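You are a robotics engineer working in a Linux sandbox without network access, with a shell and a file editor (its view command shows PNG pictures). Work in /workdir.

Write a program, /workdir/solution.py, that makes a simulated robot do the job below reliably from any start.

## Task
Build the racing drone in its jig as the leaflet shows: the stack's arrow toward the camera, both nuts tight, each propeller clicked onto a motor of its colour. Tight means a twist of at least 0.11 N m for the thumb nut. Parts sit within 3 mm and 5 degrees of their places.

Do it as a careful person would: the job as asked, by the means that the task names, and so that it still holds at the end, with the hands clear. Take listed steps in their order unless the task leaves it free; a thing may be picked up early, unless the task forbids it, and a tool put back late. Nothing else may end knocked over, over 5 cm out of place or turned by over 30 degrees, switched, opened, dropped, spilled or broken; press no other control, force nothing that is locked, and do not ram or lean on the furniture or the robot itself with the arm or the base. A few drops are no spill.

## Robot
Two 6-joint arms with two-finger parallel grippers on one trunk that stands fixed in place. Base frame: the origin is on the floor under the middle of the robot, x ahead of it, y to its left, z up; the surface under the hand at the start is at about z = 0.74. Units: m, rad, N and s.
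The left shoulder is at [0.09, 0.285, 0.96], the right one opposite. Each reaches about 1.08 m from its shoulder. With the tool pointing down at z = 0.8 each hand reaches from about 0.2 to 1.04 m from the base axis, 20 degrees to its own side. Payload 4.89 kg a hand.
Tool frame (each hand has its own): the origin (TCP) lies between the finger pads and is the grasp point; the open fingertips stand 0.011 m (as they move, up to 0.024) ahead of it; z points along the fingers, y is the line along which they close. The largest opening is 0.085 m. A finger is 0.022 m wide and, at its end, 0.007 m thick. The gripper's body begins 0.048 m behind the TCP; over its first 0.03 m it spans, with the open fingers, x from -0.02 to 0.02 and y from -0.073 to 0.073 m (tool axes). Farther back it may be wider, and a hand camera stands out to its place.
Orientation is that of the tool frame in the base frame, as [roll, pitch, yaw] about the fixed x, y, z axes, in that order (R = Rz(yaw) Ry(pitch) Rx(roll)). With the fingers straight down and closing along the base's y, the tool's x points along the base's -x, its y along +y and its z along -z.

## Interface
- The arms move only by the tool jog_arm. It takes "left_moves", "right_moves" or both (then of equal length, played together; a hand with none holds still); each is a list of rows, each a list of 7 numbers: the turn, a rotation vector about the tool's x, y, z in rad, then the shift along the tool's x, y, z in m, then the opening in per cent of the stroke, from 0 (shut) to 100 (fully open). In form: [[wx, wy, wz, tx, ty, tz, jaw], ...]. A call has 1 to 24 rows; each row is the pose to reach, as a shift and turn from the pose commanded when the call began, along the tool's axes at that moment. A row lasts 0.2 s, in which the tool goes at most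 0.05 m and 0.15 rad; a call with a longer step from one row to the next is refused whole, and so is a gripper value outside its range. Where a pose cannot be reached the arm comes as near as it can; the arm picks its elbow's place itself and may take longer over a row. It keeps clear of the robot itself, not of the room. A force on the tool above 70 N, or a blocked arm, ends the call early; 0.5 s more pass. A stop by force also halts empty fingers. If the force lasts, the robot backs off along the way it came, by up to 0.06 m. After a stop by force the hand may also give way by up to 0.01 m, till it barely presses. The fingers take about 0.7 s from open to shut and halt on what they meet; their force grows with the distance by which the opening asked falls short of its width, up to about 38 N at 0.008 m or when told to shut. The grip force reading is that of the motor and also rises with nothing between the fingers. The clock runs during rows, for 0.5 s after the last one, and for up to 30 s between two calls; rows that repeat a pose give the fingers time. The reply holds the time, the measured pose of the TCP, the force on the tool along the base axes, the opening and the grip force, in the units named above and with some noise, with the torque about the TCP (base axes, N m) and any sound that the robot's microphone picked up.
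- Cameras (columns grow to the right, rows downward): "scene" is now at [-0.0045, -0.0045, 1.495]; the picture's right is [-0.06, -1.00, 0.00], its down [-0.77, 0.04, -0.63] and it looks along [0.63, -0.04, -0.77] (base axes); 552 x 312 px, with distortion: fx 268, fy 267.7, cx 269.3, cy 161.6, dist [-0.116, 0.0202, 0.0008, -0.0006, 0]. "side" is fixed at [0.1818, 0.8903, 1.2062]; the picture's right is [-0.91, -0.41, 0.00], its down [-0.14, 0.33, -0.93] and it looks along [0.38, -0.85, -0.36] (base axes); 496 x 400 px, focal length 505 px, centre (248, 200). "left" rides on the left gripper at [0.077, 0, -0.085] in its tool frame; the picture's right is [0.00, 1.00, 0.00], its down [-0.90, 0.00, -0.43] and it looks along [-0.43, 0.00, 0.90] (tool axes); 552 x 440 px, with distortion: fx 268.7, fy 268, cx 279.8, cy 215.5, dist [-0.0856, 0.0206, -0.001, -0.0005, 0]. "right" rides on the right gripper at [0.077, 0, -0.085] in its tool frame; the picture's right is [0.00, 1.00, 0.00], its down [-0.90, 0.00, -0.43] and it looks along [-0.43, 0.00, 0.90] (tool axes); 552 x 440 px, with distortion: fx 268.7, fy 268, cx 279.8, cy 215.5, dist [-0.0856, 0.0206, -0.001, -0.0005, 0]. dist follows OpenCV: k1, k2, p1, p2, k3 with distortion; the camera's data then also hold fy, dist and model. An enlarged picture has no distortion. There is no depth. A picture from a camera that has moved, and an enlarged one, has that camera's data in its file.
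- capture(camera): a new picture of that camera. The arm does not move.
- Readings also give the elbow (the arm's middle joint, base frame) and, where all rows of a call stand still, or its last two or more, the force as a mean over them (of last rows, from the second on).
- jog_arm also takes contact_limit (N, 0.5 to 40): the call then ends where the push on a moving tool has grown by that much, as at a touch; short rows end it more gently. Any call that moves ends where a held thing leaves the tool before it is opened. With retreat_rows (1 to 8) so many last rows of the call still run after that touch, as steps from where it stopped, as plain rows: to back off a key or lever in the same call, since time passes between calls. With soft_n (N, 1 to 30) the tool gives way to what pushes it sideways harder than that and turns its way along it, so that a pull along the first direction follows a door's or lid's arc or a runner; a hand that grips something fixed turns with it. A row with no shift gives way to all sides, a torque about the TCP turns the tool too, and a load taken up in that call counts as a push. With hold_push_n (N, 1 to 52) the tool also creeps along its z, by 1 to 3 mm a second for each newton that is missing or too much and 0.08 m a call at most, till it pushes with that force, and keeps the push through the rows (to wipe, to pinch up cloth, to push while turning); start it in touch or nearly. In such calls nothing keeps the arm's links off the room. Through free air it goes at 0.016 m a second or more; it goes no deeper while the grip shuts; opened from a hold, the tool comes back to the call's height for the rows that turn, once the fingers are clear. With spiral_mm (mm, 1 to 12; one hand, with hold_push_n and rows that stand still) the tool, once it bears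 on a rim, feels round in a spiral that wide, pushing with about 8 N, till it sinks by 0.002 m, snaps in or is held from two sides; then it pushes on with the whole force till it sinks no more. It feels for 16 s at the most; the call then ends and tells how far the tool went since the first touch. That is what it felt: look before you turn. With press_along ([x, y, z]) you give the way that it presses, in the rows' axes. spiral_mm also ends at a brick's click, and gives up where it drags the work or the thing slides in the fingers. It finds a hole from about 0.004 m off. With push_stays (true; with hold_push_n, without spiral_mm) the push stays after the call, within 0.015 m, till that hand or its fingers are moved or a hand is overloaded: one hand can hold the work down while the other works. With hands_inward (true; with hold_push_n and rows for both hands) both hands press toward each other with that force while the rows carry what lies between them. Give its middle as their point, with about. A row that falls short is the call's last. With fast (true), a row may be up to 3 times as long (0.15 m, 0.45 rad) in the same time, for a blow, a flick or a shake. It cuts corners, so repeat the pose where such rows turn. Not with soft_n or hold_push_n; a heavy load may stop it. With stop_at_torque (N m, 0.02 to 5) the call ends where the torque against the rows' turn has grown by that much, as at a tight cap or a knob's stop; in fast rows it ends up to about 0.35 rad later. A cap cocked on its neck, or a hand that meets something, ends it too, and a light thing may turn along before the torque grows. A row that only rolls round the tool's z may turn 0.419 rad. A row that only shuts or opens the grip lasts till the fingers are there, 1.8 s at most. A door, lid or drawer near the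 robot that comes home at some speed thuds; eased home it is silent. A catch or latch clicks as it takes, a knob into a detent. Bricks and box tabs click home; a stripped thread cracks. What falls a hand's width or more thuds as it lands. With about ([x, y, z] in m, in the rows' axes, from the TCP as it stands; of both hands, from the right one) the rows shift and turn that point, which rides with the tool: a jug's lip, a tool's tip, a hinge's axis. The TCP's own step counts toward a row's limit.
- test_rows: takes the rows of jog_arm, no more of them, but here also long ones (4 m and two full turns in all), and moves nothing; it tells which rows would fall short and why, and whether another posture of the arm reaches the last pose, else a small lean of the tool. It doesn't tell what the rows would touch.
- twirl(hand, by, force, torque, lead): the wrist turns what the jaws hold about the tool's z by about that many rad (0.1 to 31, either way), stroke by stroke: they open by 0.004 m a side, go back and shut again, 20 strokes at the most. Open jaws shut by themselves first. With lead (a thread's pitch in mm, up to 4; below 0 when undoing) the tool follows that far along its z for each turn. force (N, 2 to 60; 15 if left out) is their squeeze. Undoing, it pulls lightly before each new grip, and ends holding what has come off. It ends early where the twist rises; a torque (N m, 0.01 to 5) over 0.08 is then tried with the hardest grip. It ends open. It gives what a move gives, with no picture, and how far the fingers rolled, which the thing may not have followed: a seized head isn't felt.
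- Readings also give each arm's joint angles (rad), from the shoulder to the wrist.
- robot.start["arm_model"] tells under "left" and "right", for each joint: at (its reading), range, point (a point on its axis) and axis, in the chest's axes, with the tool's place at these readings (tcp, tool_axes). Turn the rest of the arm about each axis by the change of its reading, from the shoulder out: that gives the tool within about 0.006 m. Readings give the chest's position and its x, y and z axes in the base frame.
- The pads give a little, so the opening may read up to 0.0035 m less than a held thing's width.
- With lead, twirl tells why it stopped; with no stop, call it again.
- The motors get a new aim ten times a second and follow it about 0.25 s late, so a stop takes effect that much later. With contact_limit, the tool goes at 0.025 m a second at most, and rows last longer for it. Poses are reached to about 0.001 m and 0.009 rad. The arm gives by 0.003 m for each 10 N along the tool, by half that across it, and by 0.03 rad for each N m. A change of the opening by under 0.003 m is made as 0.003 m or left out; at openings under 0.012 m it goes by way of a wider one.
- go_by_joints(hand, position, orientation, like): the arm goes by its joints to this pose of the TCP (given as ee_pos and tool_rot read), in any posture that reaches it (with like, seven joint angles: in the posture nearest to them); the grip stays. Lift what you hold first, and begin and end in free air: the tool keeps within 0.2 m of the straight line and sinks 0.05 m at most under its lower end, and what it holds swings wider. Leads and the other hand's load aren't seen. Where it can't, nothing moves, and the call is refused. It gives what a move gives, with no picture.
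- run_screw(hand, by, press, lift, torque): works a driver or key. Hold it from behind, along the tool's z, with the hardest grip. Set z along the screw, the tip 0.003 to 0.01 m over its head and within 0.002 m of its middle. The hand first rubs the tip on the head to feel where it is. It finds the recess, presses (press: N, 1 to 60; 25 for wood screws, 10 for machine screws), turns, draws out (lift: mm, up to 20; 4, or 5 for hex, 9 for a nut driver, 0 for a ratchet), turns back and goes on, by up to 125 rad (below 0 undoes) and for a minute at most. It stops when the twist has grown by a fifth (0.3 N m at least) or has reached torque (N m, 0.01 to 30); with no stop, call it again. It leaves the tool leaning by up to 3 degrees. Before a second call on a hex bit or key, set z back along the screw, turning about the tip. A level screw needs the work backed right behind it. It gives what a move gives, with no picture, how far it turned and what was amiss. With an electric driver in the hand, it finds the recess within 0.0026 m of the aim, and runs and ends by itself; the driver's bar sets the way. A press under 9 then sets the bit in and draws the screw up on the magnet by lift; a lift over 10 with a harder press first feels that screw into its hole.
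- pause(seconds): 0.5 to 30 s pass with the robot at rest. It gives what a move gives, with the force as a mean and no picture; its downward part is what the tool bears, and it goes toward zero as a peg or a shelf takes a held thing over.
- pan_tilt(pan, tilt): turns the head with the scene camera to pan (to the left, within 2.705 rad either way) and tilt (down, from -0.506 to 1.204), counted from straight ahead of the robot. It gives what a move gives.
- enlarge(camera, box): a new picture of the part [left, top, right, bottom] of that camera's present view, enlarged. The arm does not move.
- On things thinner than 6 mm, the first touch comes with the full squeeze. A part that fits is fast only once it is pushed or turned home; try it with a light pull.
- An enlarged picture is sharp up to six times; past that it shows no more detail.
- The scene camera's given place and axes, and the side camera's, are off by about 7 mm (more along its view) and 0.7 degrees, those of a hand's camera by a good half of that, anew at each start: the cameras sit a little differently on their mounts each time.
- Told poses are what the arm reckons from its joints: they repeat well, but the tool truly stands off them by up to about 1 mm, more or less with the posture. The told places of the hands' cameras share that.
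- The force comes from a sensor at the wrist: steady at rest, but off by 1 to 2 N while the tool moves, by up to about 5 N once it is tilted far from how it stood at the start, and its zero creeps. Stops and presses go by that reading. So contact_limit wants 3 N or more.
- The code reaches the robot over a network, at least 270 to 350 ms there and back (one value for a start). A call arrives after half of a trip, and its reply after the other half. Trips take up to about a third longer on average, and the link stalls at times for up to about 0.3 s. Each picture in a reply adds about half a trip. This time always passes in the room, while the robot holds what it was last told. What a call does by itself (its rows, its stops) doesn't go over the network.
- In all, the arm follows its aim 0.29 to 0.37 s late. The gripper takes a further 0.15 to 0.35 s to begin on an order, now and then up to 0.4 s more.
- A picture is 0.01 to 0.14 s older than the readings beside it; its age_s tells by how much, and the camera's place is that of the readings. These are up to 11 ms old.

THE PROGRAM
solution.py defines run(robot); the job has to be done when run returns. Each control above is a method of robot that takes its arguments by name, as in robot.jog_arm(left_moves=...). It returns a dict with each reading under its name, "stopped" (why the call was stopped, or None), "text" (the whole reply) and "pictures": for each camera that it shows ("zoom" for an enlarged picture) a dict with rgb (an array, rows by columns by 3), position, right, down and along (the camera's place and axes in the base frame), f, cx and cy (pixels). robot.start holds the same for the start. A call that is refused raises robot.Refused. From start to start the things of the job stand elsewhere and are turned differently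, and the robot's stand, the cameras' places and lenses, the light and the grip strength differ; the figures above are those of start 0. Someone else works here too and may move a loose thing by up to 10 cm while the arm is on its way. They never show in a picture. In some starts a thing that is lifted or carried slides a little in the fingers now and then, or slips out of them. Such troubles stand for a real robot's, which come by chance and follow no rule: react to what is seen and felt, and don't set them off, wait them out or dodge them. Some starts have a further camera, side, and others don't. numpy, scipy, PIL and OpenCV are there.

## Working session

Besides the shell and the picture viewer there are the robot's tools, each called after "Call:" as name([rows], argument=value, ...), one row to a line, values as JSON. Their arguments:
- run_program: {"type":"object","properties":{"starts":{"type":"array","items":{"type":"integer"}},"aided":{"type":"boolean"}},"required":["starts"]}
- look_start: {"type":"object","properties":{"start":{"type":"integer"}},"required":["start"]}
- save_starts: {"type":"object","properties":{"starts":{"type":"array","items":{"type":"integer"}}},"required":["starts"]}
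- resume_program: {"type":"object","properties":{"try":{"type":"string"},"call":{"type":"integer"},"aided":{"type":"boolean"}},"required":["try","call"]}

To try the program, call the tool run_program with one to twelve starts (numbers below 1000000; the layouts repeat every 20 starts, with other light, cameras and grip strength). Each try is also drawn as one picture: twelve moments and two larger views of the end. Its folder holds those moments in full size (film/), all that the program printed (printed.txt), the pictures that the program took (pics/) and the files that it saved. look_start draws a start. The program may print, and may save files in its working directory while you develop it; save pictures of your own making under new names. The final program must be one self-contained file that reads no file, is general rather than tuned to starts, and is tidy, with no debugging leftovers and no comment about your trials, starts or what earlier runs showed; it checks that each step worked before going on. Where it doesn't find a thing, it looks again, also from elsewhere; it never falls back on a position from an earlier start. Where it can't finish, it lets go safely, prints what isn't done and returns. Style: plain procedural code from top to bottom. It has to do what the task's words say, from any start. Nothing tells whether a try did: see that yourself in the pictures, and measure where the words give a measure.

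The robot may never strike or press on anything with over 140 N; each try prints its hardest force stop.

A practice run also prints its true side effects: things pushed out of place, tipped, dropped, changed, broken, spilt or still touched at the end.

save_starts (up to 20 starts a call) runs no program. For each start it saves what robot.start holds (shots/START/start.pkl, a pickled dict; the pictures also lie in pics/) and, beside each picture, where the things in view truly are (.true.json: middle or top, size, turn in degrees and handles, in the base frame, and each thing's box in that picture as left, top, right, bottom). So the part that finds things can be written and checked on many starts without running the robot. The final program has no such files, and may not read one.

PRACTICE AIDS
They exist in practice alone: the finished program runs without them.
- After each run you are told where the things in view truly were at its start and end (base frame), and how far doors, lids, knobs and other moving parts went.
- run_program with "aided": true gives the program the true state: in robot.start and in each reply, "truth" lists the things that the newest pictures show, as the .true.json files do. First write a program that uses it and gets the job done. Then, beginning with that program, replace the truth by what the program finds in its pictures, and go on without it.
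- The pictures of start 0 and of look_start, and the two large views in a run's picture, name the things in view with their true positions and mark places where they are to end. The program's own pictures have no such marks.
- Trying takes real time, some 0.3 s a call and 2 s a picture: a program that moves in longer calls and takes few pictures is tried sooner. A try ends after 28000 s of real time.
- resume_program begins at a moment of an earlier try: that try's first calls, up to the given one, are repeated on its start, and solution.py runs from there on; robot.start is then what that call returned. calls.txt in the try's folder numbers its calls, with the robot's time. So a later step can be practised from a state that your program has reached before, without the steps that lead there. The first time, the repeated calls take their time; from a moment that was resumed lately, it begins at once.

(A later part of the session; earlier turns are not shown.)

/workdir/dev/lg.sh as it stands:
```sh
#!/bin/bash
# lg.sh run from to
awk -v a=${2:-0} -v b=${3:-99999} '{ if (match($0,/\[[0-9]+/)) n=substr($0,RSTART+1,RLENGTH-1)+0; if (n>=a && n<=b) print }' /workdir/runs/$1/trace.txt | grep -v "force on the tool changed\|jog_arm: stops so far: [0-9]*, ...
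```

View /tmp/m1.png

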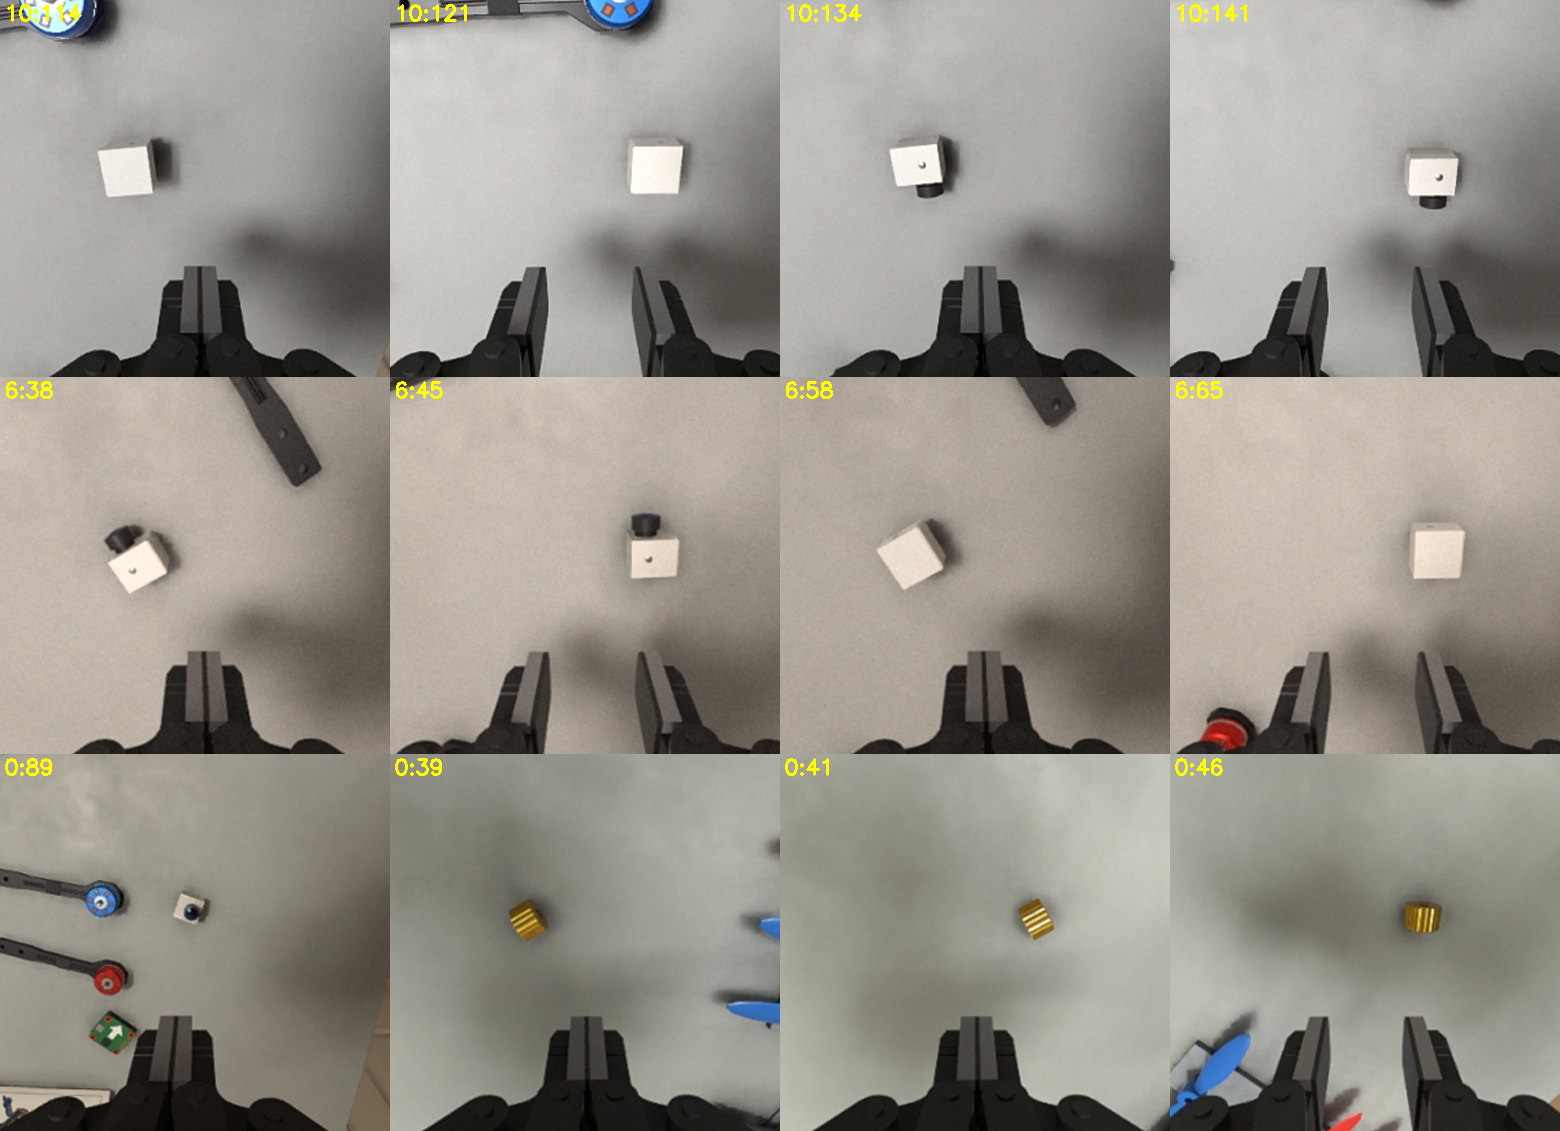

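```bash
cd /workdir/dev; for s in 15 3; do ./lg.sh 012_start$s 24 400 130 | grep -v "seen \|aside\|track\|locate" | head -48; echo; done
```

```text
[24 54s] cwd /workdir/runs/012_start15 15
[29 75s] take top plate right cost 0.3 gap 0.005 [ 0. -0. 3.142 0. -0. 0.019] [ 0.6632 -0.2753 0.7709]
[33 82s] in hand [0.91, 0.68, 0.92] 0.91 [ 0.9 -4.8 1.1 1. 0.1 0. ] open 0.044
[34 85s] wiggle test
[39 98s] === noPush 0
[49 111s] take top plate right cost 2.3 gap 0.005 [ 0. -0. 3.142 0. -0. 0.022] [ 0.5058 -0.4054 0.7624]
[51 117s] touched 1.9 [-0.6 -0.5 1. ]
[53 118s] in hand [0.94, 0.85, 0.94] 0.94 [-0.8 -2.4 3.2 0.4 -0. -0. ] open 0.0319
[55 121s] in hand [0.93, 0.94, 0.94] 0.93 [-0.1 0.9 0.3 -0. -0. -0.1] open 0.0319
[59 132s] === noPush 1
[69 145s] take top plate right cost 2.3 gap 0.005 [ 0. -0. 3.142 0. -0. 0.022] [ 0.5059 -0.4055 0.7624]
[71 152s] touched 1.3 [-0.4 -0.1 1. ]
[74 154s] in hand [0.92, 0.87, 0.93] 0.92 [ 0.2 1.3 1.8 0.4 -0. 0. ] open 0.0319
[76 157s] in hand [0.93, 0.93, 0.93] 0.93 [-0. -0.8 0.1 -0. 0. 0. ] open 0.0319
[80 168s] === noPush 0
[90 181s] take top plate right cost 2.3 gap 0.005 [ 0. -0. 0. -0. 0. 0.022] [ 0.506 -0.4056 0.7624]
[92 187s] touched 1.9 [-0.4 -0.9 0.8]
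[94 190s] in hand [0.88, 0.97, 0.93] 0.97 [ 1.3 3.6 5.2 -0.2 -0. -0.2] open 0.0319
[96 192s] in hand [0.92, 0.92, 0.93] 0.92 [-0.7 1. 0.2 -0. 0. 0. ] open 0.0319
[100 203s] === noPush 1
[110 216s] take top plate right cost 3.3 gap 0.005 [ 0. -0. 3.142 0. -0. 0.019] [ 0.5061 -0.4061 0.7589]
[112 222s] touched 1.4 [ 0.7 -1.5 0. ]
[114 226s] missed 0.0
[115] jog_arm: stopped in row 4 (right hand): the held thing left the tool
[125 240s] take top plate right cost 2.3 gap 0.005 [ 0. -0. 3.142 0. -0. 0.022] [ 0.5052 -0.4064 0.7624]
[127 247s] touched 1.8 [ 0.1 -0.9 0.9]
[130 250s] in hand [0.9, 0.79, 0.91] 0.9 [ 0.2 -2.8 3.3 0.6 -0. -0. ] open 0.0319
[132 253s] in hand [0.89, 0.9, 0.89] 0.89 [ 0.2 0.4 0.1 -0. 0. -0.1] open 0.0319
[134 260s] GONE top plate [ 0.5052 -0.4062 0.7686] 0.0
[135] jog_arm: stopped in row 3 (right hand): the held thing left the tool
[135 261s] === noPush 0
[145 275s] take top plate right cost 3.3 gap 0.005 [ 0. -0. 3.142 0. -0. 0.019] [ 0.5099 -0.4061 0.7589]
[147 281s] touched 1.4 [ 0.1 -0.7 1.7]
[149 283s] in hand [0.86, 0.81, 0.91] 0.86 [-1.7 -2.5 2.6 0.6 0. -0. ] open 0.044
[151 286s] in hand [0.86, 0.88, 0.93] 0.86 [-0.7 -0.2 0.2 -0. -0. -0.1] open 0.044
[155 297s] === noPush 1
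[165 310s] take top plate right cost 2.3 gap 0.005 [ 0. -0. 3.142 0. -0. 0.022] [ 0.5056 -0.4064 0.7624]
[167 316s] touched 1.6 [-0.2 -0.4 1.5]
[170 320s] in hand [0.95, 0.84, 0.94] 0.95 [ 1.2 1.9 1.9 0.6 -0. -0. ] open 0.0319
[172 322s] in hand [0.93, 0.93, 0.93] 0.93 [ 0.1 0. 0.1 -0. 0. -0. ] open 0.0319

[24 55s] cwd /workdir/runs/012_start3 3
[29 77s] take top plate right cost 0.3 gap 0.005 [ 0. -0. 0. -0. 0. 0.019] [ 0.7541 -0.3753 0.7709]
[33 85s] in hand [0.88, 0.83, 0.87] 0.88 [-0.3 0.2 3. 0.3 0. 0. ] open 0.044
[34 88s] wiggle test
[39 100s] === noPush 0
[49 115s] take top plate right cost 2.2 gap 0.005 [ 0. -0. 3.142 0. -0. 0.022] [ 0.5789 -0.5045 0.7624]
[51 121s] touched 1.4 [0.6 0.2 1.1]
[53 123s] in hand [0.88, 0.86, 0.95] 0.88 [-0.6 3.2 -2.1 -0.6 -0. 0. ] open 0.032
[55 126s] in hand [0.85, 0.85, 0.88] 0.85 [-0.4 -3.3 0.2 0. 0. 0.2] open 0.032
[59 137s] === noPush 1
[69 152s] take top plate right cost 3.2 gap 0.005 [ 0. -0. 3.142 0. -0. 0.019] [ 0.5797 -0.5038 0.7589]
[71 158s] touched 1.0 [ 0.3 -0.6 1.2]
[73] jog_arm: stopped in row 1 (right hand): the force on the tool passed its limit at 70 N (the readings are from after the stop)
[73 160s] missed 0.0095
[74 163s] RESYNC [ 1.7 -1.5 -1.2 0.3 -0.4 -6.8] [-0.7 0.1 4. ]
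[75 165s] RESYNC [ 0. 0. 2. -0.1 -0.7 5.1] [ 0.4 -0.3 0.5]
[85 180s] take top plate right cost 2.2 gap 0.005 [ 0. -0. 3.142 0. -0. 0.022] [ 0.5905 -0.5071 0.7624]
[87 185s] touched 1.7 [ 0.4 -0.3 1.4]
[89 189s] missed 0.0
[90] jog_arm: stopped in row 3 (right hand): the held thing left the tool
[101 205s] SHORT right [ 0.5848 -0.5057 0.7589] 9 row 8, 9 (row 8: joint 6 at its end (1 is at the shoulder); short by 0.002 m and
[103 205s] SHORT right [ 0.5834 -0.5156 0.7589] 9 row 8, 9 (row 8: joint 6 at its end (1 is at the shoulder); short by 0.004 m and
[104 205s] take top plate right cost 3.6 gap 0.005 [ 0. -0. 0. -0.01 0. 0.019] [ 0.5834 -0.5156 0.7589]
[106 212s] touched 1.0 [ 0.5 -0.5 0.8]
[109 216s] in hand [0.9, 0.9, 0.91] 0.9 [ 1.1 -1.8 3.5 0.4 0.1 0. ] open 0.044
[111 218s] in hand [0.85, 0.85, 0.86] 0.85 [ 0.3 3.8 -0.1 -0. -0. 0.3] open 0.044
[115 230s] === noPush 0
[125 244s] take top plate right cost 2.2 gap 0.005 [ 0. -0. 0. -0. 0. 0.022] [ 0.5792 -0.505 0.7624]
[127 251s] touched 1.6 [ 0.4 -0.5 1. ]
[129 252s] in hand [0.84, 0.86, 0.93] 0.84 [ 1.3 -3.2 1.9 0.7 0. 0. ] open 0.032
[131 255s] in hand [0.88, 0.88, 0.91] 0.88 [-0. 4.3 1. -0. -0. 0.3] open 0.032
[135 266s] === noPush 1
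[145 281s] take top plate right cost 2.2 gap 0.005 [ 0. -0. 0. -0. 0. 0.022] [ 0.5792 -0.5032 0.7624]
[147 288s] touched 1.6 [ 0.2 -0.3 1. ]
[150 292s] in hand [0.89, 0.68, 0.96] 0.89 [-0.7 -0.8 5.1 1.2 0. 0. ] open 0.032
[152 295s] in hand [0.89, 0.88, 0.9] 0.89 [-0.3 2.9 0.1 -0. -0. 0.2] open 0.032
[154] jog_arm: stopped in row 17 (right hand): the held thing left the tool
[154 302s] SLIPPED top plate [ 0.579 -0.5022 0.7639] 0.0
[155 304s] === noPush 0
[165 318s] take top plate right cost 2.2 gap 0.005 [ 0. -0. 3.142 0. -0. 0.022] [ 0.6078 -0.5105 0.7624]
[167 324s] touched 2.0 [ 0.4 -0.8 1.4]
[169 326s] in hand [0.91, 0.92, 0.93] 0.91 [ 0.4 2.1 1.9 -0.1 0. 0. ] open 0.032
[171 329s] in hand [0.92, 0.92, 0.92] 0.92 [ 0.9 -3.8 -0.2 0. 0. 0.2] open 0.032
[175 340s] === noPush 1
[185 355s] take top plate right cost 2.2 gap 0.005 [ 0. -0. 3.142 0. -0. 0.022] [ 0.5789 -0.5036 0.7624]
[189 363s] in hand [0.78, 0.7, 0.89] 0.78 [ 0.1 1.5 1.6 -0.8 -0.1 0. ] open 0.032
[191 366s] in hand [0.9, 0.9, 0.89] 0.9 [ 0.1 -5.4 1. 0. 0.1 0.4] open 0.032
```

```bash
cd /workdir/dev; ls -la; wc -l geo.py parts.py vision.py motion.py setup.py seek.py pick.py job.py wrap.py; cat build.py; cat ed.py; cat wrap.py
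```

```text
total 296
drwxr-xr-x 2 agent agent  4096 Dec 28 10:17 .
drwxr-xr-x 8 agent agent  4096 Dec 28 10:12 ..
-rw-r--r-- 1 agent agent  2318 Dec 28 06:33 ba.py
-rw-r--r-- 1 agent agent   978 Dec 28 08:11 build.py
-rw-r--r-- 1 agent agent   367 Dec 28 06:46 data.py
-rw-r--r-- 1 agent agent   714 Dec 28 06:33 dbg.py
-rw-r--r-- 1 agent agent  1394 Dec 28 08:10 dump.py
-rw-r--r-- 1 agent agent   980 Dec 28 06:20 e1.py
-rw-r--r-- 1 agent agent  2044 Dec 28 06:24 e2.py
-rw-r--r-- 1 agent agent  1577 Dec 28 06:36 e3.py
-rw-r--r-- 1 agent agent   572 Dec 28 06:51 e4.py
-rw-r--r-- 1 agent agent   279 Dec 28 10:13 ed.py
-rw-r--r-- 1 agent agent 12994 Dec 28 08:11 geo.py
-rw-r--r-- 1 agent agent 12377 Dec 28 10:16 job.py
-rw-r--r-- 1 agent agent 22411 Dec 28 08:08 job_old.py
-rwxr-xr-x 1 agent agent   367 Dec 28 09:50 lg.sh
-rw-r--r-- 1 agent agent  2746 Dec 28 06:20 lib0.py
-rw-r--r-- 1 agent agent   820 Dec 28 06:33 m1.py
-rw-r--r-- 1 agent agent   702 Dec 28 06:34 m2.py
-rw-r--r-- 1 agent agent  1776 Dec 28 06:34 m3.py
-rw-r--r-- 1 agent agent  1193 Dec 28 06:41 m4.py
-rw-r--r-- 1 agent agent   493 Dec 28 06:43 m5.py
-rw-r--r-- 1 agent agent   317 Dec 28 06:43 m6.py
-rw-r--r-- 1 agent agent  1881 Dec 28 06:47 m7.py
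-rw-r--r-- 1 agent agent  1891 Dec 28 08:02 m8.py
-rw-r--r-- 1 agent agent  2464 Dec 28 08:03 m9.py
-rw-r--r-- 1 agent agent   839 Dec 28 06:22 mont.py
-rw-r--r-- 1 agent agent 12403 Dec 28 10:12 motion.py
-rw-r--r-- 1 agent agent 12756 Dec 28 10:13 parts.py
-rw-r--r-- 1 agent agent 12563 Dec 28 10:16 pick.py
-rw-r--r-- 1 agent agent   291 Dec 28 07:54 pics.py
-rw-r--r-- 1 agent agent  5488 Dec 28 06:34 pm.py
-rw-r--r-- 1 agent agent   732 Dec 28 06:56 rp.py
-rw-r--r-- 1 agent agent  7119 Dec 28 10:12 seek.py
-rw-r--r-- 1 agent agent  6251 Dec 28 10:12 setup.py
-rw-r--r-- 1 agent agent   382 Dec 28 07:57 show.py
-rw-r--r-- 1 agent agent   523 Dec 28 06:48 t1.py
-rw-r--r-- 1 agent agent   690 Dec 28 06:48 t2.py
-rw-r--r-- 1 agent agent   972 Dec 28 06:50 t3.py
-rw-r--r-- 1 agent agent  1161 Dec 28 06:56 t4.py
-rw-r--r-- 1 agent agent  2353 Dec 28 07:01 t5.py
-rw-r--r-- 1 agent agent  1745 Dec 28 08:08 t6.py
-rw-r--r-- 1 agent agent   563 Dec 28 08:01 t7.py
-rw-r--r-- 1 agent agent  1187 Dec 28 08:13 t8.py
-rw-r--r-- 1 agent agent  5553 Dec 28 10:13 t9.py
-rw-r--r-- 1 agent agent  4801 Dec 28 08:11 vision.py
-rw-r--r-- 1 agent agent  1615 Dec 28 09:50 wrap.py
-rw-r--r-- 1 agent agent  2328 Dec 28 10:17 x_fall.py
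-rw-r--r-- 1 agent agent  1964 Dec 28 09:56 x_reach.py
  309 geo.py
  248 parts.py
   84 vision.py
  279 motion.py
  127 setup.py
  131 seek.py
  239 pick.py
  251 job.py
   39 wrap.py
 1707 total
import sys,re
def build(files,dev=True,out='/workdir/solution.py',extra=''):
    src=''
    for f in files:
        t=open('/workdir/dev/'+f+'.py').read()
        t=re.sub(r'^from (geo|parts|vision|motion|setup|seek|pick|job) import \*\n','\n\n',t,flags=re.M)
        t=t.replace('from scipy.optimize import least_squares\n','').replace('from scipy.spatial.distance import cdist\n','')
        src+=t
    src=src.replace('from scipy.spatial.transform','from scipy.optimize import least_squares\nfrom scipy.spatial.distance import cdist\nfrom scipy.spatial.transform',1)
    if dev: src+=open('/workdir/dev/wrap.py').read()+extra
    else: src=''.join(l for l in src.splitlines(True) if not l.rstrip().endswith('# dev'))
    compile(src,'s','exec'); open(out,'w').write(src)
if __name__=='__main__':
    build(['geo','parts','vision','motion','setup','seek','pick','job'],'final' not in sys.argv,extra=''.join(open('/workdir/dev/'+a).read() for a in sys.argv[1:] if a!='final'))
def sub(f,a,b,n=1):
    t=open(f).read(); assert t.count(a)>=1,(f,a); assert n==0 or t.count(a)==n,(f,a,t.count(a)); open(f,'w').write(t.replace(a,b))
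def between(f,a,b,new):
    t=open(f).read(); i=t.index(a); j=t.index(b,i) if b else len(t); open(f,'w').write(t[:i]+new+t[j:])


# ---- development wrapper
import pickle as _pickle, time as _time, traceback as _tb
np.set_printoptions(precision=4, suppress=True, linewidth=200)
_LOG = []
_TR = open("trace.txt", "w")
def _trace(*a):
    _print(*a, file=_TR); _TR.flush()
class _Proxy:
    def __init__(s, r):
        s.r = r; s.start = r.start; s.Refused = r.Refused; s.t = r.start["t"]; s.n = 0
        _LOG.append(("start", {}, r.start))
    def __getattr__(s, name):
        if name.startswith("__"): raise AttributeError(name)
        def call(**kw):
            rep = getattr(s.r, name)(**kw); s.n += 1
            _LOG.append((name, kw, rep)); s.t = rep.get("t", s.t)
            extra = [l for l in rep.get("text", "").split("\n") if l and not l.startswith(("left", "right", "chest", "head", "t:", "stops so far"))]
            if name in ("jog_arm", "twirl", "pause") and extra:
                _trace(f"[{s.n}]    {name}:", " | ".join(extra))
            return rep
        return call
_print = print
_P = [None]
def print(*a, **k):
    _trace(f"[{_P[0].n} {_P[0].t:.0f}s]", *a)
    if str(a[0]).startswith("Not fin"): _print(*a)
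_run = run
def run(robot):
    _P[0] = _Proxy(robot); t = _time.time()
    try: _run(_P[0])
    except Exception: _trace(_tb.format_exc()); _print(_tb.format_exc()[-600:])
    finally:
        for _, _, rep in _LOG:
            for p in (rep.get("pictures") or {}).values():
                p["rgb"] = cv2.imencode(".png", p["rgb"])[1]
        _pickle.dump(_LOG, open("log.pkl", "wb"))
        _print("real", round(_time.time() - t), "cpu", round(_time.process_time()), "sim", _P[0].t, "calls", _P[0].n)
```

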